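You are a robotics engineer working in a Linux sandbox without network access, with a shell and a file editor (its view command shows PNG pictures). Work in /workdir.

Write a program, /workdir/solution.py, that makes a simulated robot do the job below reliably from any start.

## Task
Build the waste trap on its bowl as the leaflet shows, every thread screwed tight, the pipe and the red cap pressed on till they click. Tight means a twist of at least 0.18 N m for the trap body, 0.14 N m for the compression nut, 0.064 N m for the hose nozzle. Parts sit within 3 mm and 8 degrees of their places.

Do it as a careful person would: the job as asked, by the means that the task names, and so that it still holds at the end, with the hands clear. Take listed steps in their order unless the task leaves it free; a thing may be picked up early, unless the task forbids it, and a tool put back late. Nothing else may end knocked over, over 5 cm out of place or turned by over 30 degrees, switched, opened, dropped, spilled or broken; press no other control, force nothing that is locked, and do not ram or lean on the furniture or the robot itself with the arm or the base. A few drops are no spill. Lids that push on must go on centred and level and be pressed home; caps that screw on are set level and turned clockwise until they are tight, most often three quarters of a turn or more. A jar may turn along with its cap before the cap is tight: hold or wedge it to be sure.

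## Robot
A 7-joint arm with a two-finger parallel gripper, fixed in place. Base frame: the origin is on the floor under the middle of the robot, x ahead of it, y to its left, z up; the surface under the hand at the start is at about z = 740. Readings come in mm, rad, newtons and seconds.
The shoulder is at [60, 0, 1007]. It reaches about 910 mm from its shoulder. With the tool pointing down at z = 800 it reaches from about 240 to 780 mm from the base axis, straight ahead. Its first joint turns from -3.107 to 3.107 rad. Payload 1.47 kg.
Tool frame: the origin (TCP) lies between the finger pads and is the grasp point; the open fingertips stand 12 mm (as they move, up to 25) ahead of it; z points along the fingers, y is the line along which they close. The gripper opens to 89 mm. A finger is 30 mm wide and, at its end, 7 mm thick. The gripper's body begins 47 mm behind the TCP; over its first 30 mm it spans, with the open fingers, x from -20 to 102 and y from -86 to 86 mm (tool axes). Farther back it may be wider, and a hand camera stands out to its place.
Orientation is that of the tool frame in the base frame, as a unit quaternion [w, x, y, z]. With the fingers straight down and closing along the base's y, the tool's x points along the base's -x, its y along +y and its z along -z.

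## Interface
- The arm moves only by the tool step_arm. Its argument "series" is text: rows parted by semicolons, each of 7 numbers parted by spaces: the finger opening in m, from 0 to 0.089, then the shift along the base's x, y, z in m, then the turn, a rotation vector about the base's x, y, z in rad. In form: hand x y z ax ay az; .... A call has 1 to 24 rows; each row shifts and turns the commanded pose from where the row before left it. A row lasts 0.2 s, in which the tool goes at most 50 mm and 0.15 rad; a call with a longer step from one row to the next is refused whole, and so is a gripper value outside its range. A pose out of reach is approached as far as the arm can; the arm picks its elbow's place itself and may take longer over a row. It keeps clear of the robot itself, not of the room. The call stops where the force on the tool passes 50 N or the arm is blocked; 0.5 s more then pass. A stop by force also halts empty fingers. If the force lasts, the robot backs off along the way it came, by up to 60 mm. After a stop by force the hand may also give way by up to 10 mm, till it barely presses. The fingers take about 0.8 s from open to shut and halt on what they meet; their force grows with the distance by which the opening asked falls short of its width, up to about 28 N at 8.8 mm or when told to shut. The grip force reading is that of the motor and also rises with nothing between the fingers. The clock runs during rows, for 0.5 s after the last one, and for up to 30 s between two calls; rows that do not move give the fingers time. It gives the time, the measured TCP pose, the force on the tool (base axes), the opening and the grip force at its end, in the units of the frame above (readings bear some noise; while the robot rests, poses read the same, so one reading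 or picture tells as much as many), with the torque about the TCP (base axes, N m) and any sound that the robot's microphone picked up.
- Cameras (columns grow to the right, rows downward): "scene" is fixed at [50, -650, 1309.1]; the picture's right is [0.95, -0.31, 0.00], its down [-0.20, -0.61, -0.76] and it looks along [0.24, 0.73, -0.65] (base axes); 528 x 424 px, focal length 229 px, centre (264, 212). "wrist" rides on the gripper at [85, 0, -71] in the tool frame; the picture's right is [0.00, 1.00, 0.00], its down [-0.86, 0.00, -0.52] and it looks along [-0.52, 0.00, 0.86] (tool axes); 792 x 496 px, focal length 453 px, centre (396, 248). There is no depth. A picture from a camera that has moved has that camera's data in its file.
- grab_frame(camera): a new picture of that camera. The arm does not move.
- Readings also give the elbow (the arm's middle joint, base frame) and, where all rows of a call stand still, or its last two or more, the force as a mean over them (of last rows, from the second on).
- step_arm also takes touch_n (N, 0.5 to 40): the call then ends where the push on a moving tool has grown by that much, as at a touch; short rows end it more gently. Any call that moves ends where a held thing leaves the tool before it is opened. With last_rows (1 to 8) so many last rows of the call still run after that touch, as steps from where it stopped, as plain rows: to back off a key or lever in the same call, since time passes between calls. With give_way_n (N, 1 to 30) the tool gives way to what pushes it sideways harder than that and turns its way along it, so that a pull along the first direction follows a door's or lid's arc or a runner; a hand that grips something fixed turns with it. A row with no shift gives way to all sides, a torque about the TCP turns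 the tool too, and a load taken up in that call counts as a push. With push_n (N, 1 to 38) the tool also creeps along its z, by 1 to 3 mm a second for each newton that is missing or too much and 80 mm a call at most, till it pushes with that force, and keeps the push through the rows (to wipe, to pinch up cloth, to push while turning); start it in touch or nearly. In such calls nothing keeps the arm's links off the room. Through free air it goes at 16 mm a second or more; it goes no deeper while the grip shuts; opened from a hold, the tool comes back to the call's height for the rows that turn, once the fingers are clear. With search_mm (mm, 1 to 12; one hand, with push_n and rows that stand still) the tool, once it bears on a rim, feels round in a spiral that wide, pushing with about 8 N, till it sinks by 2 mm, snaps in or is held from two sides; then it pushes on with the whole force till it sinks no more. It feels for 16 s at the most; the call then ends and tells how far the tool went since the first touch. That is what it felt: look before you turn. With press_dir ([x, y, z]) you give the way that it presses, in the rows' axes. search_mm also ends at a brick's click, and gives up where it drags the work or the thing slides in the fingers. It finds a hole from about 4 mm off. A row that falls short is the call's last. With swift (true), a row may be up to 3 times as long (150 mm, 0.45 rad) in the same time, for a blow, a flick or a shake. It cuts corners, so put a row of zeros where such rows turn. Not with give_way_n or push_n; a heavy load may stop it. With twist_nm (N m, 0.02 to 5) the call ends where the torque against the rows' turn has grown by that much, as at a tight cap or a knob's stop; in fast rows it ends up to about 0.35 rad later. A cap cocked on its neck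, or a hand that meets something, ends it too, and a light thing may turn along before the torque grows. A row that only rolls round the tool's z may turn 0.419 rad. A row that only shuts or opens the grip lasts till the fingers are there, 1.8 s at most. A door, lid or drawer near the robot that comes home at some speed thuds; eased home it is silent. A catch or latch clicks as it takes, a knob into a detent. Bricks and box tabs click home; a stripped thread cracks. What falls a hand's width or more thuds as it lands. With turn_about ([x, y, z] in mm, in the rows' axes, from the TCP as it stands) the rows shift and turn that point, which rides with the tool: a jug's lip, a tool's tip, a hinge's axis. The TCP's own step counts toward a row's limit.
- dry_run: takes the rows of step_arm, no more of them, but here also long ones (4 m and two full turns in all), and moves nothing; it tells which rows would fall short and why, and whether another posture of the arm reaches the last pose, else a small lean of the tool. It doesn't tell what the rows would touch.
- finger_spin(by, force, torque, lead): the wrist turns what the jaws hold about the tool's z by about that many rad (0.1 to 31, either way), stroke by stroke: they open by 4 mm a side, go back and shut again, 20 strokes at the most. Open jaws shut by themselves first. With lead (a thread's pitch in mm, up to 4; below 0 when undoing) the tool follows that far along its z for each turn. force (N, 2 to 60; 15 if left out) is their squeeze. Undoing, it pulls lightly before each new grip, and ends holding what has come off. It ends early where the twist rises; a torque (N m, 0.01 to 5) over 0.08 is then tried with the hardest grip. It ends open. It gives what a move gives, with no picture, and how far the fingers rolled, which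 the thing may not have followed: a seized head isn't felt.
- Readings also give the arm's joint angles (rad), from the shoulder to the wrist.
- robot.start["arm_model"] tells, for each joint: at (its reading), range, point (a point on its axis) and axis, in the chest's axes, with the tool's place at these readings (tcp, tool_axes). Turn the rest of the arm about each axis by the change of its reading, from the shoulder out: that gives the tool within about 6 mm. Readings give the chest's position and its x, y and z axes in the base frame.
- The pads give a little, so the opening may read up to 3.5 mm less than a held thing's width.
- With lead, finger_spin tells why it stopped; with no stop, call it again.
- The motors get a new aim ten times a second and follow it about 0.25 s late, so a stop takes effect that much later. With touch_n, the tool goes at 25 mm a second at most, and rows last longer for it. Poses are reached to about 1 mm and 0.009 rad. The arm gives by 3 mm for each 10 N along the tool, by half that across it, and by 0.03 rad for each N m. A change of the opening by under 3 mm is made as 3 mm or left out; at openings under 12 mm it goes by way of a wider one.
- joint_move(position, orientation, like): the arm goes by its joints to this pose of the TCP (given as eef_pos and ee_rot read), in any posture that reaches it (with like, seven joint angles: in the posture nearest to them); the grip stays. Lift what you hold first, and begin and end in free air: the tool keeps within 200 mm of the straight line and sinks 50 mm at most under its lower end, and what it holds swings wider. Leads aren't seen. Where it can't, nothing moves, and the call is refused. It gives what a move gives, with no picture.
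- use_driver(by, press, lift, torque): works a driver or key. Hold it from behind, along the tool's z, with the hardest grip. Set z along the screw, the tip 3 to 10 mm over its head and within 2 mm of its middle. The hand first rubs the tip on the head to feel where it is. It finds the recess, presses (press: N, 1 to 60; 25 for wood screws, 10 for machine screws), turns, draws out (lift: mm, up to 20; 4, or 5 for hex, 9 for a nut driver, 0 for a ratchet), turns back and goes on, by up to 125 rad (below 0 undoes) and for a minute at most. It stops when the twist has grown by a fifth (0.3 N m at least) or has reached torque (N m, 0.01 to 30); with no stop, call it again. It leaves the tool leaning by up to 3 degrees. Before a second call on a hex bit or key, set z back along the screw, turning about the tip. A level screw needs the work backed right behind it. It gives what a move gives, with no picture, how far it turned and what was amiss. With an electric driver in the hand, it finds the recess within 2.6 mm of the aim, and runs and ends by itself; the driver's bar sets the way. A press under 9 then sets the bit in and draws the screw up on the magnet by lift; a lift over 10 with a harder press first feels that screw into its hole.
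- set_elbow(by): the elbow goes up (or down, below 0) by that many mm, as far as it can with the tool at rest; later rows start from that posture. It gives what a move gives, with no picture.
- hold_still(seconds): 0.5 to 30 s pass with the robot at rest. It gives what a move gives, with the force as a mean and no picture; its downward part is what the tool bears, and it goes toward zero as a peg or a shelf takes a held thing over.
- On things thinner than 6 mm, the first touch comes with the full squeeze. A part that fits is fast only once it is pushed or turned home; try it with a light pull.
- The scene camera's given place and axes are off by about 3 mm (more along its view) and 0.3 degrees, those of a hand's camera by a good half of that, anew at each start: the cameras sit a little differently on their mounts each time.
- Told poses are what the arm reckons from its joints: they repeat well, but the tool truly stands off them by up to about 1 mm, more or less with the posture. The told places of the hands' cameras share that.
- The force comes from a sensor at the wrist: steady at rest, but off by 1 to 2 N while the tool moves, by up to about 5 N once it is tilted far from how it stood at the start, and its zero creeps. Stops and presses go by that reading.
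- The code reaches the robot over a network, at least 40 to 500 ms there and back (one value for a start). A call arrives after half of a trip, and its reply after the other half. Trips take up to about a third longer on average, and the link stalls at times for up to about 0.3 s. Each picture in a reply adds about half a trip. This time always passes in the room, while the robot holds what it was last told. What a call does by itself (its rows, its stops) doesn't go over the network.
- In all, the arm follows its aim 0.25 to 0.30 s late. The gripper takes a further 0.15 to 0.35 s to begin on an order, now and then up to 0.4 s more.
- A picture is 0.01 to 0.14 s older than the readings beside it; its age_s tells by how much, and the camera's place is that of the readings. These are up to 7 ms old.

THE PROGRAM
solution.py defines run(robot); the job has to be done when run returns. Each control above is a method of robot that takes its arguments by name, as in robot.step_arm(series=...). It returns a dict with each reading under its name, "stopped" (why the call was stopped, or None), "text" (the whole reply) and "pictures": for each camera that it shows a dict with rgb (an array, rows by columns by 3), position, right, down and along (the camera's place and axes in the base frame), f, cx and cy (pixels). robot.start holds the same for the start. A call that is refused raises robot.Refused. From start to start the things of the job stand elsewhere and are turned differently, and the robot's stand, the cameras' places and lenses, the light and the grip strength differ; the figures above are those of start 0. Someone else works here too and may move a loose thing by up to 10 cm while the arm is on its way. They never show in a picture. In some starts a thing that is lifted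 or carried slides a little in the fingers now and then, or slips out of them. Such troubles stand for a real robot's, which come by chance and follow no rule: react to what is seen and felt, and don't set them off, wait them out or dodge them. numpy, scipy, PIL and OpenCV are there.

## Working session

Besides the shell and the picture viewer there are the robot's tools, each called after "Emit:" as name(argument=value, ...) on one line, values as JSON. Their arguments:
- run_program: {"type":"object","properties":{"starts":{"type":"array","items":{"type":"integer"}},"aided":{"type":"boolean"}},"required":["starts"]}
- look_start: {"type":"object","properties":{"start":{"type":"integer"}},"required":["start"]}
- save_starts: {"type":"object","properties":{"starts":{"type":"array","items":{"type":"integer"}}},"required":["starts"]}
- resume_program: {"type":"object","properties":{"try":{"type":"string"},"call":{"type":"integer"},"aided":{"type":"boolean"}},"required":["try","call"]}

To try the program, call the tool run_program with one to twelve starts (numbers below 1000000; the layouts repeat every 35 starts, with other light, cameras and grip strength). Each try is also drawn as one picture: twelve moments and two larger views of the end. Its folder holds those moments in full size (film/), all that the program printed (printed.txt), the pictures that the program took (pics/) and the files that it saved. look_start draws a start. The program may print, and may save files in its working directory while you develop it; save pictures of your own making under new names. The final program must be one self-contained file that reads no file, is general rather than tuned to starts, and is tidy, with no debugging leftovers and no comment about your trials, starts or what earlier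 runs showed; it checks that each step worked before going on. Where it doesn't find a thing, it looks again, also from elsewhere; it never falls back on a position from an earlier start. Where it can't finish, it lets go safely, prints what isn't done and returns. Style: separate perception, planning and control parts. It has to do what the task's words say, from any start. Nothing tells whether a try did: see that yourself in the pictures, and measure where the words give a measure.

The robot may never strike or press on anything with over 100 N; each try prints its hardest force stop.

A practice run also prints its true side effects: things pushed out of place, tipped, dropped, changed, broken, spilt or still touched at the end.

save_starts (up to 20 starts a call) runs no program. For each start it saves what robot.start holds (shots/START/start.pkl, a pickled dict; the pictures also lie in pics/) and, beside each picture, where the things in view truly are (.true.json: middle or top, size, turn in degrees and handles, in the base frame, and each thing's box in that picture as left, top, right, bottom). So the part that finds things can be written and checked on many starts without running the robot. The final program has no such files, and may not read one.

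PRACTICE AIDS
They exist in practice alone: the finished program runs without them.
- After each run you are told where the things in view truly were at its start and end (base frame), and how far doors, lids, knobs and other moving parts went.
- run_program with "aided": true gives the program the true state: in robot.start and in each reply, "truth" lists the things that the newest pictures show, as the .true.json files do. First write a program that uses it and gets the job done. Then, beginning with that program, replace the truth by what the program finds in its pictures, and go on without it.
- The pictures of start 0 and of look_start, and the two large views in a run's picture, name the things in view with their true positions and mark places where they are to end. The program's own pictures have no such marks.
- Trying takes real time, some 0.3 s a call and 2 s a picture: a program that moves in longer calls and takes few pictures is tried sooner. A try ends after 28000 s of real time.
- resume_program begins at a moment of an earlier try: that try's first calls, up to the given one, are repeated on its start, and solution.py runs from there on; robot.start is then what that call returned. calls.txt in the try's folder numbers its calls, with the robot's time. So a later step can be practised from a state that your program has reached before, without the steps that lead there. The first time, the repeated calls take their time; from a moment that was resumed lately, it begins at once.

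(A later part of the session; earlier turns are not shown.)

```bash
cd /workdir; cat dev/src/28_world*; cat dev/src/26_parts*
```

```text
class World:
    """What is known to be on the table."""

    def __init__(self):
        self.lens = Lens()
        self.outline = None     # corners of the table top
        self.boards = []        # pairs of shape and pose: the boards and their pegs
        self.leaflet = []       # likewise
        self.stand = None
        self.built = {}         # parts on the trap, with their poses in the stand's frame
        self.perched = {}       # likewise the part that is on the trap, but has not been found to be home yet
        self.loose = {}         # other parts, with their poses
        self.left = {}          # parts that have left the hand and not been seen since, with their poses at that time

    def tower(self):
        return [(BOWL, self.stand), (LUG, self.stand)] + [(part.shape, self.stand @ pose) for part, pose in self.built.items()]

    def slabs(self):
        """The flat things on which parts may stand."""
        return [thing for thing in self.boards if thing[0] is BOARD] + [(PLATE, self.stand)]

    def overhangs(self, points):
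        """How far points lie outside each slab, seen from above."""
        return np.array([np.max(np.abs(pose.local(points))[..., :2] - shape.pieces[0].half[:2], -1) for shape, pose in self.slabs()])

    def floor(self, points):
        return TABLE + SLAB * (self.overhangs(points).min(0) < 0)

    def from_slab_edges(self, points):
        return np.abs(self.overhangs(points)).min(0)

    def gap(self, part, pose):
        """How far a part is over the table and the slabs."""
        points = pose.apply(part.shape.cloud(6))
        return min(clearance(points, self.slabs()), points[:, 2].min() - TABLE)

    def covers(self, but=None):
        """The things that may hide a part, or be taken for one."""
        others = {**self.loose, **{part: self.stand @ pose for part, pose in self.perched.items()}}
        return self.leaflet + self.tower() + [(part.shape, pose) for part, pose in others.items() if part is not but]

    def obstacles(self, but=None):
        return self.covers(but) + [thing for thing in self.boards if thing[0] is not BOARD]

    def top(self):
        """A height that nothing but the leaflet stands over, not even a part that has been lost from sight."""
        tops = [pose.apply(shape.cloud(8))[:, 2].max() for shape, pose in self.covers()[len(self.leaflet):]]
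        return max(*tops, TABLE + SLAB + 2 * PIPE.radius)

    def whole(self):
        """The stand and the trap so far as one shape."""
        return joined((STAND, Pose()), *((part.shape, pose) for part, pose in self.built.items() if not part.ring))

    def host(self):
        """The upper end of the trap so far as one shape, and the pose of its frame in the stand's."""
        rigid = [part for part in self.built if not part.ring]
        if not rigid:
            return STAND, Pose()
        base = [part for part in rigid if part.keyed][-1]
        frame = self.built[base]
        return joined(*((part.shape, frame.inverse() @ self.built[part]) for part in rigid[rigid.index(base):])), frame

    def home(self, part):
        """Where a part belongs, in the stand's frame. What goes on the pipe goes by the pipe as it truly stands."""
        if INLET in self.built and part is not INLET:
            return self.built[INLET] @ INLET.seat.inverse() @ part.seat
        return part.seat

    def seat(self, part):
        return self.stand @ self.home(part)

    def entered(self, part, pose):
        """Whether a part sits far enough on the trap to be screwed or pressed home from there."""
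        seat = self.seat(part)
        highest = 0.6 * part.mouth if part.clicks else part.mouth + 2
        return flat_distance(pose.p, seat.p) < 3.5 and pose.p[2] - seat.p[2] < highest and pose.tilt < deg(25 if part.ring else 9)

    def branches(self):
        return [pose.apply(piece.cloud(8)) for part, pose in self.built.items() for piece in part.shape.pieces[1:]]

    def read_layout(self, pictures, opening):
        """Finds the table, the boards, the stand and the leaflet in a survey, and sets the camera right by them."""
        self.lens.balance(pictures)
        centre = np.mean([picture.camera.p for picture in pictures], 0)
        raised, ground = (Ground(pictures, height, centre, 900) for height in (TABLE + SLAB, TABLE))
        boards, stand = find_boards(pictures, raised), find_stand(pictures, raised, self.branches())
        if stand is None:
            return False
        self.boards, self.stand = boards, stand
        *slabs, (_, self.stand) = calibrate(self.lens, pictures, self.slabs(), opening)
        self.boards = [(shape, Pose([*slabs[k // 2][1].p[:2], TABLE], pose.R)) for k, (shape, pose) in enumerate(boards)]
        self.stand.p[2] = TABLE
        self.outline = find_table(ground, self.slabs())
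        leaflet = find_leaflet(pictures, ground, self.outline)
        self.leaflet = self.leaflet if leaflet is None else [(LEAFLET, leaflet)]
        return True

    def read_parts(self, pictures, parts):
        """Finds loose parts afresh, the large ones first so that no small one is seen in them."""
        for part in parts:
            self.loose.pop(part, None)
        for part in sorted(parts, key=lambda part: (part.ring, -part.shape.radius)):
            sighting = search(part, pictures, self)
            if sighting:
                self.loose[part] = sighting.pose

    def read_stand(self, pictures):
        """Finds the stand anew in pictures taken round its last place."""
        stand = find_stand(pictures, Ground(pictures, TABLE + SLAB, self.stand.p, 300), self.branches())
        if stand is None:
            return False
        stand, sharpness = refine(self.whole(), stand, pictures, doubt((3, 3, 1), (1e-4, 1e-4, 0.03)), (6, 4, 3, 2, 1.5))
        if sharpness > 0.25:
            self.stand = stand
        return sharpness > 0.25

    def track_stand(self, pictures, covers):
        """Follows the stand through a small shift, going by the top of the trap in the end. False if it isn't there."""
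        if self.stand_has_moved(pictures):
            return False
        firmness = doubt((3, 3, 0.5), (1e-4, 1e-4, 0.03))
        stand, sharpness = refine(self.whole(), self.stand, pictures, firmness, (10, 7, 5, 3, 2), covers)
        if sharpness < 0.2:
            return False
        shape, frame = self.host()
        top = refine(shape, stand @ frame, pictures, doubt((0.7, 0.7, 0.3), (1e-4, 1e-4, 1e-3)), (3, 2, 1.5), covers)[0]
        self.stand = top @ frame.inverse()
        return True

    def recheck(self, part, picture):
        """A loose part's pose as mended by one close picture, or None if it doesn't show there."""
        covers, pose = self.covers(part), self.loose[part]
        firmness = doubt((1.5, 1.5, 0.4), (1e-4, 1e-4, 0.03)) if pose.tilt % np.pi < 1e-2 else doubt((1.5, 1.5, 1), (0.02,) * 3)
        evidence = Evidence(picture, part, covers, self.outline)
        pose, sharpness = refine(part.shape, pose, [picture], firmness, (8, 6, 4, 3, 2, 1.5), covers)
        agreement, judged = evidence.agreement(pose)
        if judged > 0.25 and agreement < 0.35:
            return None
        self.loose[part] = pose if sharpness > 0.2 else self.loose[part]
        return self.loose[part]

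    def read_on_trap(self, part, yaw, pictures):
        """The best sighting of a part on top of the trap, be it home or not, or None. A keyed one is likely at a yaw."""
        seat, tower = Pose(self.seat(part).p, yawed(yaw)), self.tower()
        shifts = [part.mouth * share * UP for share in np.linspace(0, 1, int(part.mouth / 8) + 2)]
        shifts += [(part.mouth + 2) * UP + 6 * out for out in heading(deg([0, 90, 180, 270]))]
        found = [sight_mounted(part, seat.shifted(shift), pictures, tower) for shift in shifts]
        found[0].merit += 0.03
        best = max(found, key=lambda sighting: sighting.merit)
        for angles in (np.arange(0, 360, 20), np.arange(-12, 13, 3)) if part.keyed else ():
            found = [sight_mounted(part, best.pose @ Pose(R=yawed(a)), pictures, tower) for a in deg(angles)]
            best = max(found, key=lambda sighting: sighting.merit)
        return best if best.merit > (0.7 if part.paint == Paint.GREY else 0.45) else None

    def read_yaws(self, pictures):
        """Mends the yaws of the keyed parts on the trap."""
        for part, pose in self.built.items():
            if part.keyed:
                covers = [thing for thing in self.tower() if thing[0] is not part.shape]
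                guesses = [self.stand @ pose @ Pose(R=yawed(a)) for a in deg([0, -4, 4])]
                fits = [refine(part.shape, guess, pictures, TURNING, (6, 4, 3, 2), covers) for guess in guesses]
                self.built[part] = Pose(pose.p, yawed(max(fits, key=lambda fit: fit[1])[0].yaw - self.stand.yaw))

    def stand_has_moved(self, pictures):
        """Whether the pictures show table where the stand's plate should be."""
        points, bare = self.stand.apply(Block((-64, 64), (-64, 64), (SLAB, SLAB + 0.1)).cloud(8)), []
        for picture in pictures:
            pixels = picture.project(points)
            u, v = np.round(pixels[picture.shows(pixels)]).astype(int).T
            bare.extend(picture.paints[v, u] == Paint.CLOTH)
        return np.sum(bare) > 8 + 0.02 * len(bare)

    def moved_parts(self, pictures, but):
        """The loose parts that the pictures should show in their places, but don't."""
        moved = []
        for part, pose in self.loose.items():
            if part is not but:
                verdicts = [Evidence(picture, part, self.covers(part), self.outline).agreement(pose) for picture in pictures]
                agreements = [agreement for agreement, judged in verdicts if judged > 0.5]
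                if agreements and max(agreements) < 0.3:
                    moved.append(part)
        return moved


class Evidence:
    """Where a picture speaks for (+1) or against (-1) a part being there, and where it can't tell (0)."""

    def __init__(self, picture, part, covers, outline=None):
        self.picture, self.part = picture, part
        pixels = np.stack(np.meshgrid(*(np.arange(1.5, n, 4) for n in picture.size)), -1)
        eye, ends = picture.camera.p, picture.on_level(pixels, TABLE).reshape(-1, 3)
        blind = np.zeros(len(ends), bool) if outline is None else inside_by(outline, ends) < 4
        for shape, pose in covers:
            near = np.linalg.norm(np.cross(pose.apply(shape.middle) - eye, unit(ends - eye)), axis=1) < shape.radius + 2
            blind[near] |= shape.hides(pose.local(ends[near]), pose.local(eye))
        blind = cv2.dilate(blind.reshape(pixels.shape[:2]).astype(np.uint8), np.ones((3, 3), np.uint8))
        known = picture.free & (cv2.resize(blind, tuple(picture.size), interpolation=cv2.INTER_NEAREST) == 0)
        murky = (picture.tones.max(-1) < np.log(50)) | (picture.paints == Paint.BROWN) & (part.paint == Paint.RED)
        self.signs = (np.where(picture.painted(part.paint), 1, np.where(murky, 0, -1)) * known).astype(np.float32)

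    def field(self):
        """Distance from the painted patches (pixels, below 0 inside), its gradient, and the signs."""
        painted = cv2.medianBlur((self.signs > 0).astype(np.uint8), 3 if self.part.ring else 5)
        outside, inside = (np.minimum(cv2.distanceTransform(mask, cv2.DIST_L2, 5), 1e3) for mask in (1 - painted, painted))
        distance = cv2.GaussianBlur(outside - inside, (0, 0), 1.0)
        return np.dstack([distance, *np.gradient(distance)[::-1], np.abs(self.signs)])

    def outline_equations(self, pose, reach):
        """Rows, misses and weights that draw the part's outline onto the border of the paint."""
        picture = self.picture
        points = pose.apply(self.part.shape.outline(pose.local(picture.camera.p), 2 * edge_spacing(picture, pose)))
        points = points[picture.shows(picture.project(points))]
        if not len(points):
            return np.zeros((0, 6)), np.zeros(0), np.zeros(0)
        pixels = picture.project(points)
        found = picture.sample(self.field, pixels[None])[0]
        distance, normals = found[:, 0], unit(found[:, 1:3])
        known = picture.sample(self.field, (pixels - (distance[:, None] - 2) * normals)[None])[0, :, 3]
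        pull, reach = edge_gradients(picture, points, normals), reach * self.scale(pose.p)
        return np.hstack([pull, np.cross(points - pose.p, pull)]), -distance, known * found[:, 3] / (reach ** 2 + distance ** 2)

    def scale(self, point):
        """Pixels to the mm at a point."""
        return self.picture.f / max(self.picture.camera.local(point)[2], 30)

    def patch(self, pixel, cell, cells):
        """The signs round a pixel, averaged on a square grid of so many cells."""
        side = int(round(cell * cells))
        move = np.array([[1, 0, (side - 1) / 2 - pixel[0]], [0, 1, (side - 1) / 2 - pixel[1]]])
        return cv2.resize(cv2.warpAffine(self.signs, move, (side, side)), (cells, cells), interpolation=cv2.INTER_AREA)

    def stencils(self, poses, pixel, fineness):
        """For each pose, weights on a grid round a pixel: positive on the part, negative next to it."""
        shape = self.part.shape
        spacing, cells = shape.radius / fineness, int(2.7 * fineness) + 6
        cell = spacing * self.scale(poses.apply([shape.middle])[:, 0].mean(0))
        pixels = self.picture.project(poses.apply(shape.cloud(0.8 * spacing)))
        at = np.clip(((pixels - pixel) / cell + cells / 2).astype(int), 0, cells - 1)
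        masks = np.zeros((len(poses), cells, cells), np.uint8)
        masks[np.arange(len(poses))[:, None], at[..., 1], at[..., 0]] = 1
        rim = np.ones((2 * (fineness // 7) + 1,) * 2, np.uint8)
        around = np.array([cv2.dilate(mask, rim) for mask in masks]) - masks
        inner, outer = (m / np.maximum(m.sum((1, 2), keepdims=True), 1) for m in (masks, around))
        return ((inner - outer) / 2).astype(np.float32), cell

    def agreement(self, pose):
        """How well the part's outline at this pose agrees (-1 to 1), and the share of it that could be judged."""
        pixel = self.picture.project(pose.apply(self.part.shape.middle))
        if np.any(np.abs(pixel - self.picture.centre) > self.picture.size):
            return 0.0, 0.0
        (stencil,), cell = self.stencils(Pose.stack([pose]), pixel, 40)
        patch = self.patch(pixel, cell, len(stencil))
        judged = np.sum(np.abs(stencil * patch))
        return np.sum(stencil * patch) / max(judged, 1e-6), judged

    def blobs(self):
        """Patches of the part's paint that are large enough: their middles and their reach, in pixels."""
        shape, mask = self.part.shape, (self.signs > 0).astype(np.uint8)
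        scale = self.picture.f / (self.picture.camera.p[2] - TABLE)
        width = np.ones((int(3.5 * scale) + 1,) * 2, np.uint8)
        mask = cv2.morphologyEx(mask, cv2.MORPH_CLOSE if self.part.ring else cv2.MORPH_OPEN, width)
        boxes = cv2.connectedComponentsWithStats(mask)[2][1:]
        least = (shape.radius * scale) ** 2 * (0.25 if self.part.ring else 0.5)
        return [(np.array([x + w / 2, y + h / 2]) - 0.5, max(w, h) / 2) for x, y, w, h, area in boxes if area > least]

    def guesses(self, pixel, reach):
        """Poses on the table whose outline fits best at a blob, the best first."""
        shape, turns = self.part.shape, rest_turns(self.part)
        points = shape.cloud(6) - shape.middle
        lift = -np.min(turns[:, 2] @ points.T, 1)
        found = []
        for floor in floors(self.part) if self.part.ring else [TABLE + SLAB / 2]:
            for first in range(0, len(turns), 200):
                R, heights = turns[first:first + 200], floor + lift[first:first + 200, None]
                poses = Pose(self.picture.on_level(pixel, heights) - R @ shape.middle, R)
                stencils, cell = self.stencils(poses, pixel, 14)
                slack = int(np.clip(reach / cell - 6, 6, 60))
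                patch = self.patch(pixel, cell, stencils.shape[1] + 2 * slack)
                for k, stencil in enumerate(stencils):
                    _, score, _, at = cv2.minMaxLoc(cv2.matchTemplate(patch, stencil, cv2.TM_CCORR))
                    found.append((score, R[k], heights[k], pixel + (np.array(at) - slack) * cell))
        found.sort(key=lambda item: -item[0])
        kept = []
        for score, R, height, middle in found[:400]:
            columns = [0, 2] if self.part.keyed else [2]
            if score > 0.25 and all(np.abs(R - other.R)[:, columns].max() > 0.4 for other in kept):
                kept.append(Pose(self.picture.on_level(middle, height) - R @ shape.middle, R))
        return kept[:12]


@functools.lru_cache(maxsize=None)
def rest_turns(part):
    """Rotations that cover all the ways in which a part may lie."""
    axes = []
    for tilt in deg(np.arange(0, 46 if part.ring else 181, 15)):
        count = max(1, int(round(2 * np.pi * np.sin(tilt) / deg(15))))
        axes.extend(np.sin(tilt) * heading(2 * np.pi * np.arange(count) / count) + np.cos(tilt) * UP)
    rolls = yawed(deg(np.arange(0, 360, 18 if part.keyed else 360)))
    return np.concatenate([swing(UP, axis) @ rolls for axis in axes])


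@dataclass
class Sighting:
    pose: Pose
    outline: float      # agreement of the outline with the paint
    sharpness: float    # share of the edges that were found
    merit: float        # for choosing among sightings of one part

    @property
    def good(self):
        return self.outline > 0.5 and self.sharpness > 0.25


ROUGH = doubt((15, 15, 10), (0.3, 0.3, 0.3))
CLOSE = doubt((2, 2, 2), (0.06, 0.06, 0.06))
SEATED = doubt((1.5, 1.5, 1), (0.01, 0.01, 0.06))
TURNING = doubt((0.3, 0.3, 0.3), (1e-4, 1e-4, 0.05))
LEVEL = doubt((4, 4, 0.4), (1e-4, 1e-4, 0.1))


def floors(part):
    """The heights at which a part may stand: table, board, and for a ring its peg."""
    return TABLE + np.array([0, SLAB, PEG] if part.ring else [0, SLAB])


def draw_in(guess, evidences, firmness):
    """Moves a rough guess till its outline lies on the border of the paint."""
    pose = guess
    for reach in (6, 5, 4, 3, 2, 1.5, 1, 1):
        found = [evidence.outline_equations(pose, reach) for evidence in evidences]
        pose = fit_step(pose, guess, firmness, *(np.concatenate(column) for column in zip(*found)))
    return pose


def edge_support(shape, pose, pictures, covers):
    """How many of a shape's edges the pictures bear out, less those they don't, in lengths of its girth."""
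    weights = np.concatenate([edge_equations(picture, shape, pose, 1.5, covers)[2] for picture in pictures])
    return np.sum(weights - 0.3) / sum(2 * np.pi * shape.radius / edge_spacing(picture, pose) for picture in pictures)


def appraise(part, guess, evidences, covers, firmness, reaches=(4, 3, 2, 1.5)):
    """Fits a part's edges from a close guess, and tells how well the pictures bear the result out."""
    pictures = [evidence.picture for evidence in evidences]
    pose, sharpness = refine(part.shape, guess, pictures, firmness, reaches, covers)
    agreement, judged = np.array([evidence.agreement(pose) for evidence in evidences]).T
    outline = np.sum(agreement * judged) / max(judged.sum(), 0.45 * len(evidences))
    return Sighting(pose, outline, sharpness, outline + 0.4 * edge_support(part.shape, pose, pictures, covers))


def paint_share(part, pose, pictures, covers):
    """The share of a part's surface in view that has its paint."""
    shape, votes = part.shape, []
    for picture in pictures:
        eye = pose.local(picture.camera.p)
        points = shape.cloud(max(2, round(shape.radius / 12)))
        points = points + 0.3 * unit(eye - points)
        points = pose.apply(points[~shape.hides(points, eye)])
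        for other, at in covers:
            points = points[~other.hides(at.local(points), at.local(picture.camera.p))]
        pixels = picture.project(points)
        u, v = np.round(pixels[picture.shows(pixels)]).astype(int).T
        votes.extend(picture.painted(part.paint)[v, u])
    return np.sum(votes) / (len(votes) + 10)


def sight_mounted(part, guess, pictures, tower):
    """Fits a part that is on the trap, where its outline doesn't stand out from a plain ground."""
    pose, sharpness = refine(part.shape, guess, pictures, doubt((2, 2, 2), (0.1, 0.1, 0.15)), (9, 6, 4, 3, 2, 1.5), tower)
    share = paint_share(part, pose, pictures, tower)
    return Sighting(pose, share, sharpness, share + 0.4 * edge_support(part.shape, pose, pictures, tower))


def alike(part, a, b, within):
    columns = [0, 2] if part.keyed else [2]
    return np.abs(a.R - b.R)[:, columns].max() < within and np.linalg.norm(a.p - b.p) < 40 * within


def sightings_from(part, guesses, evidences, covers, world):
    """Works rough guesses out. One that stands nearly on end is also tried squarely on each floor."""
    shape, drawn = part.shape, []
    for guess in guesses:
        pose = draw_in(guess, evidences, ROUGH)
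        if not any(alike(part, pose, other, 0.08) for other in drawn):
            drawn.append(pose)
    found = [appraise(part, pose, evidences, covers, CLOSE) for pose in drawn]
    best = max(found, key=lambda sighting: sighting.outline, default=None)
    if best is not None and abs(best.pose.axis[2]) > 0.75 and part is not INLET:
        centre, points = best.pose.apply(shape.middle), best.pose.apply(shape.cloud(6))
        propped = world.from_slab_edges(points).min() < 3 or clearance(points, world.obstacles(part)) < 3
        for floor, axis in itertools.product(floors(part), (UP,) if part.ring else (UP, -UP)):
            R = swing(best.pose.axis, axis) @ best.pose.R
            guess = Pose([*centre[:2], floor + shape.height / 2] - R @ shape.middle, R)
            found.append(appraise(part, draw_in(guess, evidences, LEVEL), evidences, covers, LEVEL))
            found[-1].merit += 0.05 if propped else 0.2
    for sighting in found:
        gap = world.gap(part, sighting.pose)
        sighting.merit -= 0.03 * max(abs(gap) - 2, 0) * (gap < 0 or not part.ring)
    return [sighting for sighting in found if sighting.good and -8 < world.gap(part, sighting.pose) < 25]


def search(part, pictures, world):
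    """Looks for a loose part all over some pictures. Gives the best sighting, or None."""
    covers, last = world.covers(part), world.loose.get(part)
    evidences = [Evidence(picture, part, covers, world.outline) for picture in pictures]
    blobs = [(evidence, *blob) for evidence in evidences for blob in evidence.blobs()]

    def cut(evidence, pixel, reach):
        """How badly the frame, the fingers and other things cut into the view of a blob."""
        seen = np.abs(evidence.patch(pixel, max(reach, 8) / 3, 8)).mean()
        return 1 - seen + 0.1 * np.linalg.norm(pixel - evidence.picture.centre) / evidence.picture.f

    done, sightings = [], []
    for evidence, pixel, reach in sorted(blobs, key=lambda blob: cut(*blob)):
        place = evidence.picture.on_level(pixel, TABLE + 25)
        if any(flat_distance(place, other) < part.shape.radius + 10 for other in done):
            continue
        done.append(place)
        views = sorted((e for e in evidences if e.picture.shows(e.picture.project(place))),
                       key=lambda e: cut(e, e.picture.project(place), reach))[:3] or [evidence]
        near = [(shape, pose) for shape, pose in covers if flat_distance(pose.p, place) < shape.radius + 120]
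        known = [last] if last is not None and flat_distance(last.p, place) < 1.5 * part.shape.radius + 15 else []
        sightings += sightings_from(part, known + evidence.guesses(pixel, reach), views, near, world)
    return max(sightings, key=lambda sighting: sighting.merit, default=None)


def read_hold(part, hold, tool, picture):
    """How a part truly sits in the fingers. Flat pads let it slide and turn between them, but no more."""
    shape, last, sideways = part.shape, tool @ hold, tool.R[:, 1]
    along = last.axis if abs(sideways @ last.axis) < 0.7 else tool.axis
    axes = np.column_stack([unit(np.cross(sideways, along)), unit(sideways - along * (sideways @ along)), along])
    firmness = doubt((2, 1.5, 1.5), (0.1, 0.1, 0.1), axes) if part.wall else doubt((2.5, 0.25, 2), (0.005, 0.06, 0.1), axes)
    pads = tool.p + 18 * tool.axis

    def merit(fit):
        pose, sharpness = fit
        moved = np.linalg.norm(pose.apply(shape.middle) - last.apply(shape.middle)) + 20 * angle_between(pose.axis, last.axis)
        return sharpness + 0.5 * paint_share(part, pose, [picture], [(fingers(round(picture.opening)), tool)]) - 0.004 * moved

    def best_of(guesses):
        return max((refine(shape, guess, [picture], firmness, (10, 7, 5, 3, 2, 1.5)) for guess in guesses), key=merit)

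    near = best_of(last.shifted(axes @ [x, 0, z]) for x, z in ((0, 0), (-3.5, 0), (3.5, 0), (0, -3.5), (0, 3.5)))
    slides = [last.turned(turn(angle * sideways), pads).shifted(tool.R @ [x, 0, z])
              for angle in deg([-24, -12, 0, 12, 24]) for x in (-8, -4, 0, 4, 8) for z in (-4, 0, 4, 8)]
    slides += [last.turned(turn(angle * tool.R[:, 0]), pads) for angle in deg([-24, -16, -8, 8, 16, 24]) if part.wall]
    far = best_of(sorted(slides, key=lambda guess: -refine(shape, guess, [picture], firmness, (5,))[1])[:4])
    return tool.inverse() @ (far if merit(far) > merit(near) + 0.05 else near)[0]
```

```bash
cd /workdir; cat dev/wrap.py dev/v.sh dev/pk.py; sed -n 150,223p dev/src/10_shapes.py
```

```text
"""dev wrapper: logging, picture saving, checkpoints"""
import sys, os, pickle, time, functools, traceback, importlib.util
os.environ.setdefault('OMP_NUM_THREADS','1'); os.environ.setdefault('OPENBLAS_NUM_THREADS','1')
import numpy as np, cv2
cv2.setNumThreads(1)
import trap
from trap import *
np.set_printoptions(precision=1,suppress=True,linewidth=200)
LOG=open('log.txt' if 'start' in os.getcwd() else os.devnull,'a'); S=dict(n=0,pic=0,t=0,depth=0,truth={},fresh={})
TN={'red cap':'blanking cap'}
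def say(*a): print(*a,file=LOG,flush=True)
def fmt(x):
    if isinstance(x,Pose):
        if x.p.ndim>1: return f'poses{len(x)}'
        return f'<{x.p} t{np.degrees(x.tilt):.1f} y{np.degrees(x.yaw):.1f}>'
    if isinstance(x,Part): return x.name
    if isinstance(x,Grasp): return f'G(w{x.width:.0f}/{x.opening:.0f} {fmt(x.hold)})'
    if isinstance(x,Transfer): return f'T({fmt(x.grasp)} rest {fmt(x.rest)})'
    if isinstance(x,Picture): return f'pic{x.k}'
    if isinstance(x,Sighting): return f'S({fmt(x.pose)} o{x.outline:.2f} s{x.sharpness:.2f} m{x.merit:.2f})'
    if isinstance(x,(list,tuple)): return '['+' '.join(fmt(y) for y in x[:4])+(' ..' if len(x)>4 else '')+']'
    if isinstance(x,(float,np.floating)): return f'{x:.3g}'
    if isinstance(x,(np.ndarray,int,str,bool,np.bool_,type(None))): return str(x)
    return ''
def tr(name):
    t=S['truth'].get(TN.get(name,name))
    return f"true@{S['pic']-S['fresh'][t['name']]}:{t['centre']} t{t['tilt']} y{t['yaw']} z{t['foot_top_z']}" if t else ''
def traced(owner,name,before=False):
    f=getattr(owner,name)
    @functools.wraps(f)
    def g(*a,**k):
        args=' '.join(fmt(x) for x in a).strip(); pad='  '*S['depth']; c=time.process_time()
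        if before: say(f"== {pad}{name}({args}) #{S['n']} t={S['t']:.0f}")
        S['depth']+=1
        try: r=f(*a,**k)
        except Setback as e: say(f'== {pad}{name} SETBACK {e}'); raise
        finally: S['depth']-=1
        part=next((x for x in a if isinstance(x,Part)),None); extra=tr(part.name) if part and name in TRUE else ''
        P=r.pose if isinstance(r,Sighting) else r
        if extra and isinstance(P,Pose) and name in('search','recheck','read_on_trap'): extra=f'mid{P.apply(part.shape.middle)} '+extra
        if name=='track_stand' or name=='read_stand': extra=fmt(a[0].stand)+tr('trap bowl stand')
        c=time.process_time()-c
        if name in ('carry','close_on','touch_down','press','tighten','read_hold','track_stand','read_on_trap','transfer'): args=''
        if not before or r is not None: say(f"== {pad}{name}{'' if before else '('+args+')'} -> {fmt(r)} {extra}"+(f' cpu{c:.0f}' if c>3 and not before else ''))
        return r
    setattr(owner,name,g)
TRUE=('search','recheck','read_on_trap','read_hold')
SKIP=('t','eef_pos','ee_rot','force','mean force','wrist_torque','grip_width','finger_force','joint angles','elbow','chest position','chest axes',"joints allow a turn about the tool's z of")
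def install():
    call=Arm.call
    def logged(self,control,**k):
        r=call(self,control,**k); S['n']+=1; S['t']=r.get('t',S['t'])
        for t in r.get('truth') or []: S['truth'][t['name']]=t; S['fresh'][t['name']]=S['pic']+(control=='grab_frame')
        if control!='grab_frame':
            extra=[l[:70] for l in r['text'].split('\n') if l.split(':')[0] not in SKIP]
            rows=k.get('series',''); opt={a:b for a,b in k.items() if a not in('series','position','orientation','like')}
            say(f"#{S['n']} {control[:5]}{rows.count(';')+1 if rows else ''} {opt or ''} p={self.pose.p} tl={np.degrees(angle_between(self.pose.axis,-UP)):.1f} j7={self.q[6]:.2f} F={self.force} T={r['wrist_torque']} w={self.width}/{self.opening:.0f} ff={r['finger_force']}",extra or '')
        if 'heard' in r['text']: say('== HEARD',[l for l in r['text'].split('\n') if 'heard' in l],f"#{S['n']}")
        return r
    Arm.call=logged
    init=Picture.__init__
    def pic(self,frame,lens,tool,opening,*a):
        init(self,frame,lens,tool,opening,*a); S['pic']+=1; self.k=S['pic']
        pickle.dump(dict({a:b for a,b in frame.items() if a!='rgb'},png=cv2.imencode('.jpg',frame['rgb'],[1,97,cv2.IMWRITE_JPEG_SAMPLING_FACTOR,cv2.IMWRITE_JPEG_SAMPLING_FACTOR_444])[1],tool=(tool.p,tool.R),w=opening,n=S['n'],
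            truth=dict(S['truth']),fresh=dict(S['fresh']),state=state(S['job'])),open(f'p{self.k:03d}.pk','wb'))
    Picture.__init__=pic
    for o,names,before in BEFORE:
        for n in names.split():
            if hasattr(o,n): traced(o,n,before)
    fit=Job.fit
    def fit2(self,part):
        if part in self.world.built: return True
        if S.get('stop')==part.name: return False
        pickle.dump((S['n'],S['pic'],state(self)),open(f"ck{PARTS.index(part)}.pk",'wb')); say(f"== ======== {part.name} call {S['n']} cpu {time.process_time():.0f}")
        return fit(self,part)
    Job.fit=fit2
    rec=Job.recover
    def rec2(self,*a):
        S['setbacks']=S.get('setbacks',0)+1
        if S['setbacks']>S['most']: raise Abort
        return rec(self,*a)
    Job.recover=rec2
    sv=Scout.survey
    def sv2(self):
        if self.surveys>=S['surveys']: raise Abort
        return sv(self)
    Scout.survey=sv2
class Abort(Exception): pass
BEFORE=[(Job,'pick put_down hover set_on regrasp press_home screw_home recover',True),(Scout,'survey find_loose find_stand inspect',True),(Hand,'screw unscrew',True),(Job,'thumb',False),
        (Hand,'carry close_on press touch_down',False),(Arm,'spin',False),(Planner,'transfer',False),(World,'read_layout read_stand track_stand recheck read_on_trap',False),(trap,'search read_hold',False)]
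def state(job):
    w=job.world; nm={id(v):k for k,v in vars(trap).items() if isinstance(v,Shape)}; P=lambda p: None if p is None else (p.p,p.R); g=job.hand.grasp
    return dict(mount=P(w.lens.mount),cast=w.lens.cast,offsets=list(w.lens.offsets),outline=w.outline,boards=[(nm[id(a)],P(b)) for a,b in w.boards],leaflet=[P(b) for a,b in w.leaflet],stand=P(w.stand),
        built={p.name:P(v) for p,v in w.built.items()},loose={p.name:P(v) for p,v in w.loose.items()},left={p.name:P(v) for p,v in w.left.items()},perched={p.name:P(v) for p,v in w.perched.items()},grasp=g and (g.part.name,P(g.hold),g.width,g.opening))
def restore(w,d):
    by={p.name:p for p in PARTS}; P=lambda p: None if p is None else Pose(*p)
    w.lens.mount,w.lens.cast,w.lens.offsets,w.outline=P(d['mount']),d['cast'],list(d['offsets']),d['outline']
    w.boards=[(getattr(trap,n),P(p)) for n,p in d['boards']]; w.leaflet=[(LEAFLET,P(p)) for p in d['leaflet']]; w.stand=P(d['stand'])
    w.built={by[n]:P(p) for n,p in d['built'].items()}; w.loose={by[n]:P(p) for n,p in d['loose'].items()}
    w.perched={by[n]:P(p) for n,p in d.get('perched',{}).items()}
    w.left={by[n]:P(p) for n,p in d.get('left',{}).items()}
    return d['grasp'] and Grasp(by[d['grasp'][0]],P(d['grasp'][1]),*d['grasp'][2:])
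def go(robot,resume=None,stop=None,most=1,surveys=2,main=None):
    install(); S.update(stop=stop,most=most,surveys=surveys)
    if 'arm_model' not in robot.start or 'eef_pos' not in robot.start:
        base=pickle.load(open('/workdir/shots/8/start.pkl','rb'))
        if 'eef_pos' not in robot.start: robot.start=dict(robot.hold_still(seconds=0.5))
        robot.start={**robot.start,'arm_model':base['arm_model']}
    job=S['job']=Job(robot)
    if resume:
        r=pickle.load(open(resume,'rb'))
        S['n'],S['pic'],d=(r['n'],int(resume[-6:-3]),r['state']) if isinstance(r,dict) else r; job.hand.grasp=restore(job.world,d)
    try: main(job) if main else job.run()
    except Abort: say('== ABORT'); print('ABORT')
    except Exception: say('== CRASH',traceback.format_exc()); print('CRASH')
    say(f"== END t={S['t']:.0f} cpu={time.process_time():.0f}")
#!/bin/bash
# v.sh run_start from-pattern to-pattern [all]
f=/workdir/runs/${1%_*}_start${1#*_}/log.txt
awk -v a="$2" -v b="$3" '!on&&$0~a{on=1;print;next} on{print; if($0~b) exit}' $f | { [ -n "$4" ] && cat || grep '^=='; } | sed -E "s/; the commanded pose (is now the measured one|now lies on.*)//; s/the force on the tool changed by as much as was ask[a-z]*/touch/; s/^== +/= /; s/ +/ /g; s/\[ /[/g; s/compression //g; s/T=\[[^]]*\] //; s/\{'touch_n': ([0-9.]*)\}/tn\1/; s/stopped in row/row/" | cut -c1-${W:-200}
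import pickle,cv2,numpy as np,sys,glob
sys.path.insert(0,'/workdir/dev')
from mont import mont
def path(run,k): a,b=run.split('_'); return f'/workdir/runs/{a}_start{b}/p{k:03d}.pk'
def raw(run,k): return pickle.load(open(path(run,k),'rb'))
def img(run,k): return cv2.imdecode(raw(run,k)['png'],1)
def picture(run,k,world=None):
    import trap,wrap as dev
    d=raw(run,k); w=world or trap.World()
    g=None if world else dev.restore(w,d['state'])
    d['rgb']=cv2.imdecode(d['png'],1); p=trap.Picture(d,w.lens,trap.Pose(*d['tool']),d['w']); p.rgb=d['rgb']; p.truth=d['truth']; p.grasp=g
    return p,w
if __name__=='__main__':
    crop=None; args=sys.argv[3:]
    if args[0].startswith('c'): crop=list(map(int,args[0][1:].split(','))); args=args[1:]
    ims=[img(a.split(':')[0],int(a.split(':')[1]))[:,:,::-1] for a in args]
    if crop: ims=[i[crop[1]:crop[3],crop[0]:crop[2]] for i in ims]
    mont([np.ascontiguousarray(i) for i in ims],int(sys.argv[1]),'/workdir/out/m.png',float(sys.argv[2]),args)
        columns = zip(*(piece.edges(eye, spacing) for piece in self.pieces))
        points, tangents, normals = (np.concatenate(column) for column in columns)
        seen = ~self.hides(points + 0.15 * normals, eye)
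        return points[seen], tangents[seen], normals[seen]

    def outline(self, eye, spacing):
        """Points of the edges behind which the background shows."""
        points, _, normals = self.edges(eye, spacing)
        beside = points + 0.3 * normals
        return points[~self.hides(beside, 2 * beside - eye)]


def joined(*things):
    """One shape from pairs of shape and pose."""
    pieces = []
    for shape, pose in things:
        for piece in map(copy.copy, shape.pieces):
            piece.frame = pose @ piece.frame
            pieces.append(piece)
    return Shape(*pieces)


def clearance(points, things, limit=60.0):
    """For each set of points, the least distance to any of the things, up to a limit."""
    least = np.full(points.shape[:-1], limit)
    for shape, pose in things:
        near = np.sum((points - pose.apply(shape.middle)) ** 2, -1) < (shape.radius + limit) ** 2
        if near.any():
            least[near] = np.minimum(least[near], shape.distance(pose.local(points[near])))
    return least.min(-1)


def sideways(height):
    """The frame of a lathe whose axis runs along x at this height."""
    return Pose([0, 0, height], pitched(deg(90)))


def peg(x, y, *steps):
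    """A peg on a parts board, from its steps' radii and top heights."""
    profile, floor = [(0, SLAB)], SLAB
    for radius, top in steps:
        profile += [(radius, floor), (radius, top)]
        floor = top
    return Lathe(profile + [(0, floor)], Pose([x, y, 0]))


TABLE = 740.0       # height of the table top
SLAB = 12.0         # thickness of the boards and of the stand's plate

BOWL = Shape(Lathe([(0, 12), (28.9, 12), (28.9, 27.9), (37.9, 27.9), (37.9, 28), (28.9, 28), (28.9, 46), (23.8, 46),
                    (23.8, 60.2), (23, 61), (20.8, 61), (20.8, 19.6), (0, 19.6)]))
SEALING_RING = Shape(Lathe([(25.3, 0), (28, 0), (28.9, 0.9), (28.9, 3.1), (28, 4), (25.3, 4), (24.4, 3.1), (24.4, 0.9)]))
BODY = Shape(Lathe([(24.7, 0), (29.9, 0), (29.9, 14), (26.9, 14), (26.9, 52.5), (24.8, 54), (24.8, 70), (23.2, 70),
                    (23.2, 66.2), (20.1, 66.2), (20.1, 14), (24.7, 14)]),
             Lathe([(15, 24), (18.9, 24), (18.9, 41.8), (21.9, 41.8), (21.9, 56), (16.7, 56), (16.7, 45), (15, 45)],
                   sideways(33)))
BLUE_WASHER = Shape(Lathe([(20, 0), (22.4, 0), (22.7, 6.5), (22.2, 7), (20.5, 7), (20, 6.5)]))
NUT = Shape(Lathe([(25.6, 0), (28.3, 0), (28.3, 16.5), (27, 18), (21.5, 18), (20.6, 17), (20.6, 15), (25.6, 15)]))
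PIPE = Shape(Lathe([(17, 0), (19, 0), (19.9, 1), (19.9, 76), (27.3, 76), (27.3, 90), (23.5, 90), (23.5, 80), (17, 80)]),
             Lathe([(0, 18), (9.5, 18), (9.5, 60), (0, 60)], sideways(52)),
             Lathe([(0, 42.5), (10.9, 45), (10.9, 70.5), (9.5, 72), (7.3, 72), (7.3, 55), (0, 55)], Pose([66, 0, 0])))
NOZZLE = Shape(Lathe([(11.3, 0), (14.3, 0), (14.3, 13), (13.2, 14), (10.4, 14), (10.4, 23.8), (9, 24.2), (9, 33.1),
                      (8.2, 34), (6.4, 34), (6.4, 12), (11.3, 12)]))
CAP = Shape(Lathe([(8.7, 0), (11.8, 0), (11.8, 11.8), (7, 12.6), (0, 13), (0, 10), (8.7, 10)]))
FLAT_WASHER = Shape(Lathe([(18.3, 0), (22.9, 0), (22.9, 4), (18.3, 4)]))

PLATE = Shape(Block((-70, 70), (-70, 70), (0, SLAB)))
LUG = Shape(Block((37, 51.3), (-7, 7), (14, 28)))
STAND = Shape(*BOWL.pieces, *PLATE.pieces, *LUG.pieces)
BOARD = Shape(Block((-115, 115), (-140, 140), (0, SLAB)))
TRAP_PEGS = Shape(peg(50, -70, (28.5, 26), (23.5, 28)), peg(-50, -70, (22.5, 26), (19, 28)))
INLET_PEGS = Shape(peg(60, -70, (22.5, 26), (17.3, 28)), peg(33, 64, (16, 38)))
LEAF = Shape(Block((-210, 210), (0, 3), (0, 282), Pose([0, -96.5, 0], turn(deg(-20) * X))))
LEAFLET = Shape(*LEAF.pieces, Block((-210, 210), (-3, 0), (0, 282), Pose([0, 96.5, 0], turn(deg(20) * X))))
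```

```bash
cd /workdir; W=190 dev/v.sh 044_18 '= hose nozzle' '= END' | head -120
```

```text
= ======== hose nozzle call 391 cpu 123
= find_loose(hose nozzle) #391 t=801
= search(hose nozzle [pic59 pic60]) -> S(<[651. -20.8 757.3] t103.2 y77.5> o0.95 s0.57 m1.23) mid[665. -29.5 753.4] true@0:[665.0, -31.0, 753.0] t104 y-109.0 z[729.0, 776.0]
= find_loose -> <[651. -20.8 757.3] t103.2 y77.5> 
= transfer() -> T(G(w29/43 <[-6.4 -0. 14.8] t80.0 y-104.8>) rest <[309.6 496.1 756.3] t100.0 y-35.2>) 
= pick(G(w29/43 <[-6.4 -0. 14.8] t80.0 y-104.8>)) #400 t=818
= recheck(hose nozzle pic61) -> <[651.8 -21.5 758.3] t102.9 y76.8> mid[665.9 -30.3 754.5] true@0:[665.0, -31.0, 753.0] t104 y-109.0 z[729.0, 776.0]
= close_on() -> None 
= read_hold() -> <[-7.5 -0.3 15.7] t79.6 y-105.3> true@0:[664.0, -30.0, 778.0] t104 y-108.0 z[754.0, 802.0]
= put_down(<[309.6 496.1 756.3] t100.0 y-35.2>) #413 t=838
= carry() -> True 
= read_hold() -> <[-7. -0.2 13.9] t76.2 y-110.6> true@0:[297.0, 486.0, 783.0] t103 y143.0 z[759.0, 807.0]
= touch_down() -> -2.6 
= find_loose(hose nozzle) #424 t=884
= search(hose nozzle [pic64 pic65]) -> S(<[308.6 496.2 757.4] t104.3 y-24.7> o0.95 s0.58 m1.25) mid[296.1 485.5 753.2] true@0:[297.0, 485.0, 753.0] t104 y143.0 z[729.0, 777.0]
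= find_loose -> <[308.6 496.2 757.4] t104.3 y-24.7> 
= transfer() -> T(G(w29/43 <[2. 0. 23.1] t130.0 y140.4>) rest None) 
= pick(G(w29/43 <[2. 0. 23.1] t130.0 y140.4>)) #433 t=898
= recheck(hose nozzle pic66) -> <[309. 495.8 758.5] t103.8 y-25.5> mid[296.4 485.1 754.4] true@0:[297.0, 485.0, 753.0] t104 y143.0 z[729.0, 777.0]
= close_on() -> None 
= read_hold() -> <[1.3 0.1 23.6] t129.5 y140.5> true@0:[296.0, 485.0, 777.0] t104 y143.0 z[753.0, 801.0]
= set_on() #444 t=919
= hover() #444 t=919
= carry() -> True 
= read_hold() -> <[-0.6 -0.5 24.6] t131.5 y139.3> true@0:[312.0, 267.0, 941.0] t1 y-118.0 z[924.0, 958.0]
= track_stand() -> True <[357.4 311.5 740.2] t0.0 y42.7>true@0:[358.0, 312.0, 770.0] t0 y43.0 z[740.0, 801.0]
= hover -> <[309.9 265.7 891.2] t0.0 y44.0> 
= touch_down() -> -0.251 
= screw_home(hose nozzle) #451 t=946
= regrasp(hose nozzle) #451 t=946
= HEARD ['heard: thud'] #452
= track_stand() -> True <[358.1 313. 740.9] t0.0 y42.9>true@0:[358.0, 312.0, 770.0] t0 y43.0 z[740.0, 801.0]
= close_on SETBACK the fingers missed it
= regrasp SETBACK the fingers missed it
= screw_home SETBACK the fingers missed it
= recover() #466 t=967
= inspect(hose nozzle) #468 t=970
= track_stand() -> True <[358.3 312.8 739.9] t0.0 y43.0>true@0:[358.0, 312.0, 770.0] t0 y43.0 z[740.0, 801.0]
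= read_on_trap() -> None true@0:[434.0, 235.0, 752.0] t105 y7.0 z[731.0, 774.0]
= find_loose(hose nozzle) #475 t=979
= search(flat washer [pic72 pic73]) -> None true@0:[581.0, 46.0, 768.0] t0 y-29.0 z[766.0, 770.0]
= search(hose nozzle [pic72 pic73]) -> S(<[446.8 224.4 759.4] t108.8 y58.2> o0.94 s0.57 m1.19) mid[434.5 234.8 754. ] true@0:[434.0, 235.0, 752.0] t105 y7.0 z[731.0, 774.0]
= search(hose nozzle [pic74 pic75]) -> S(<[447. 225.5 757.6] t105.1 y57.6> o0.95 s0.56 m1.24) mid[434.2 235.8 753.2] true@0:[434.0, 235.0, 752.0] t105 y7.0 z[731.0, 774.0]
= find_loose -> <[447. 225.5 757.6] t105.1 y57.6> 
= transfer() -> T(G(w29/43 <[6.1 0. 13.7] t70.0 y-98.2>) rest <[305.2 499.8 756.2] t100.0 y154.2>) 
= pick(G(w29/43 <[6.1 0. 13.7] t70.0 y-98.2>)) #493 t=1005
= recheck(hose nozzle pic76) -> <[447.8 223.9 758.8] t105.7 y57.4> mid[435.1 234.3 754.2] true@0:[434.0, 235.0, 752.0] t105 y7.0 z[731.0, 774.0]
= close_on() -> None 
= read_hold() -> <[6.5 -0.1 13.6] t70.5 y-97.8> true@0:[434.0, 235.0, 777.0] t105 y6.0 z[756.0, 799.0]
= put_down(<[305.2 499.8 756.2] t100.0 y154.2>) #506 t=1026
= carry() -> True 
= read_hold() -> <[5.8 -0.2 14.3] t70.4 y-97.9> true@0:[297.0, 483.0, 782.0] t99 y118.0 z[761.0, 802.0]
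= touch_down() -> -2.72 
= find_loose(hose nozzle) #515 t=1059
= search(hose nozzle [pic79 pic80]) -> S(<[303.6 496.7 756.7] t104.6 y156.4> o0.95 s0.53 m1.19) mid[295.4 482.5 752.4] true@0:[296.0, 482.0, 752.0] t105 y106.0 z[731.0, 774.0]
= find_loose -> <[303.6 496.7 756.7] t104.6 y156.4> 
= transfer() -> T(G(w29/43 <[-4. 0. 24.6] t130.0 y-62.4>) rest None) 
= pick(G(w29/43 <[-4. 0. 24.6] t130.0 y-62.4>)) #524 t=1069
= recheck(hose nozzle pic81) -> <[303.6 496.8 758.1] t104.3 y156.3> mid[295.3 482.5 753.9] true@0:[296.0, 482.0, 752.0] t105 y106.0 z[731.0, 774.0]
= close_on() -> None 
= read_hold() -> <[-6.6 -0. 26.7] t132.3 y-62.3> true@0:[296.0, 482.0, 778.0] t105 y106.0 z[756.0, 799.0]
= set_on() #535 t=1089
= hover() #535 t=1089
= carry() -> True 
= read_hold() -> <[-8.3 -0. 26.2] t132.7 y-62.2> true@0:[311.0, 266.0, 941.0] t3 y52.0 z[923.0, 959.0]
= track_stand() -> True <[358.3 311.5 740.6] t0.0 y42.8>true@0:[358.0, 312.0, 770.0] t0 y43.0 z[740.0, 801.0]
= hover -> <[310.8 265.6 891.6] t0.0 y-46.0> 
= touch_down() -> 1.56 
= hover() #543 t=1116
= carry() -> True 
= read_hold() -> <[-8.3 -0.2 26.9] t133.1 y-62.2> true@0:[311.0, 264.0, 940.0] t3 y51.0 z[922.0, 958.0]
= track_stand() -> True <[358.1 311.4 740.4] t0.0 y42.8>true@0:[358.0, 312.0, 770.0] t0 y43.0 z[740.0, 801.0]
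= hover -> <[310.6 265.5 891.3] t0.0 y-46.0> 
= touch_down() -> 1.46 
= screw_home(hose nozzle) #548 t=1125
= regrasp(hose nozzle) #548 t=1125
= HEARD ['heard: thud'] #549
= track_stand() -> True <[358.1 313. 740.9] t0.0 y43.1>true@0:[358.0, 312.0, 770.0] t0 y43.0 z[740.0, 801.0]
= close_on SETBACK the fingers missed it
= regrasp SETBACK the fingers missed it
= screw_home SETBACK the fingers missed it
= recover() #563 t=1148
= inspect(hose nozzle) #565 t=1151
= track_stand() -> True <[358.3 312.7 739.7] t0.0 y43.0>true@0:[358.0, 312.0, 770.0] t0 y43.0 z[740.0, 801.0]
= read_on_trap() -> None true@0:[334.0, 196.0, 753.0] t104 y31.0 z[729.0, 777.0]
= find_loose(hose nozzle) #572 t=1160
= search(hose nozzle [pic88 pic89]) -> S(<[345.5 184.7 757.3] t104.9 y58.9> o0.96 s0.62 m1.32) mid[334.1 196.5 752.9] true@0:[334.0, 196.0, 753.0] t104 y31.0 z[729.0, 777.0]
= search(hose nozzle [pic90 pic91]) -> S(<[345.5 184.8 757. ] t104.9 y59.4> o0.97 s0.53 m1.22) mid[334. 196.6 752.6] true@0:[334.0, 196.0, 753.0] t104 y31.0 z[729.0, 777.0]
= find_loose -> <[345.5 184.8 757. ] t104.9 y59.4> 
= transfer() -> T(G(w29/43 <[6.1 0. 16.7] t70.0 y-101.8>) rest <[305.2 499.8 756.3] t100.0 y156.0>) 
= pick(G(w29/43 <[6.1 0. 16.7] t70.0 y-101.8>)) #589 t=1186
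= recheck(hose nozzle pic92) -> <[345.6 183.9 758.4] t105.0 y59.1> mid[334.3 195.7 754. ] true@0:[334.0, 196.0, 753.0] t104 y31.0 z[729.0, 777.0]
= close_on() -> None 
= read_hold() -> <[6.7 -0.1 16.9] t70.1 y-101.7> true@0:[334.0, 197.0, 777.0] t104 y31.0 z[753.0, 801.0]
= put_down(<[305.2 499.8 756.3] t100.0 y156.0>) #600 t=1202
= carry() -> True 
= read_hold() -> <[5.5 0. 18.1] t70.3 y-101.6> true@0:[296.0, 483.0, 782.0] t99 y135.0 z[760.0, 804.0]
= touch_down() -> -2.92 
= find_loose(hose nozzle) #609 t=1240
= search(hose nozzle [pic95 pic96]) -> S(<[299.7 498.6 757. ] t104.6 y161.8> o0.94 s0.54 m1.18) mid[292.4 483.8 752.7] true@0:[293.0, 484.0, 752.0] t105 y111.0 z[731.0, 774.0]
= find_loose -> <[299.7 498.6 757. ] t104.6 y161.8> 
= transfer() -> T(G(w29/43 <[-4. -0. 24.6] t130.0 y-58.5>) rest None) 
= pick(G(w29/43 <[-4. -0. 24.6] t130.0 y-58.5>)) #618 t=1251
= recheck(hose nozzle pic97) -> <[299.3 498.5 757.9] t104.4 y162.0> mid[292.1 483.7 753.7] true@0:[293.0, 484.0, 752.0] t105 y111.0 z[731.0, 774.0]
= close_on() -> None 
= read_hold() -> <[-4.2 0. 24.8] t129.9 y-58.6> true@0:[293.0, 484.0, 777.0] t105 y111.0 z[756.0, 799.0]
= set_on() #631 t=1272
= hover() #631 t=1272
= carry() -> False 
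= hover SETBACK a move was refused (it found no way there; nothing moved)
= set_on SETBACK a move was refused (it found no way there; nothing moved)
= recover() #634 t=1288
= put_down(<[213. 618.1 767.9] t100.0 y179.3>) #634 t=1288
= carry() -> False 
= put_down SETBACK a move was refused (it found no way there; nothing moved)
= set_on() #639 t=1316
= hover() #639 t=1316
= carry() -> True 
= read_hold() -> <[-4.2 -0.4 23.5] t129.3 y-57.5> true@0:[311.0, 266.0, 941.0] t1 y-26.0 z[924.0, 958.0]
= track_stand() -> True <[357.5 312.1 740.5] t0.0 y42.2>true@0:[358.0, 312.0, 770.0] t0 y43.0 z[740.0, 801.0]
```

```bash
cd /workdir; W=210 dev/v.sh 044_18 '= hover.. #444' '#466' 1 | cut -c1-210; echo ...; W=210 dev/v.sh 044_18 '= hover.. #543' '#552' 1
```

```text
...
```

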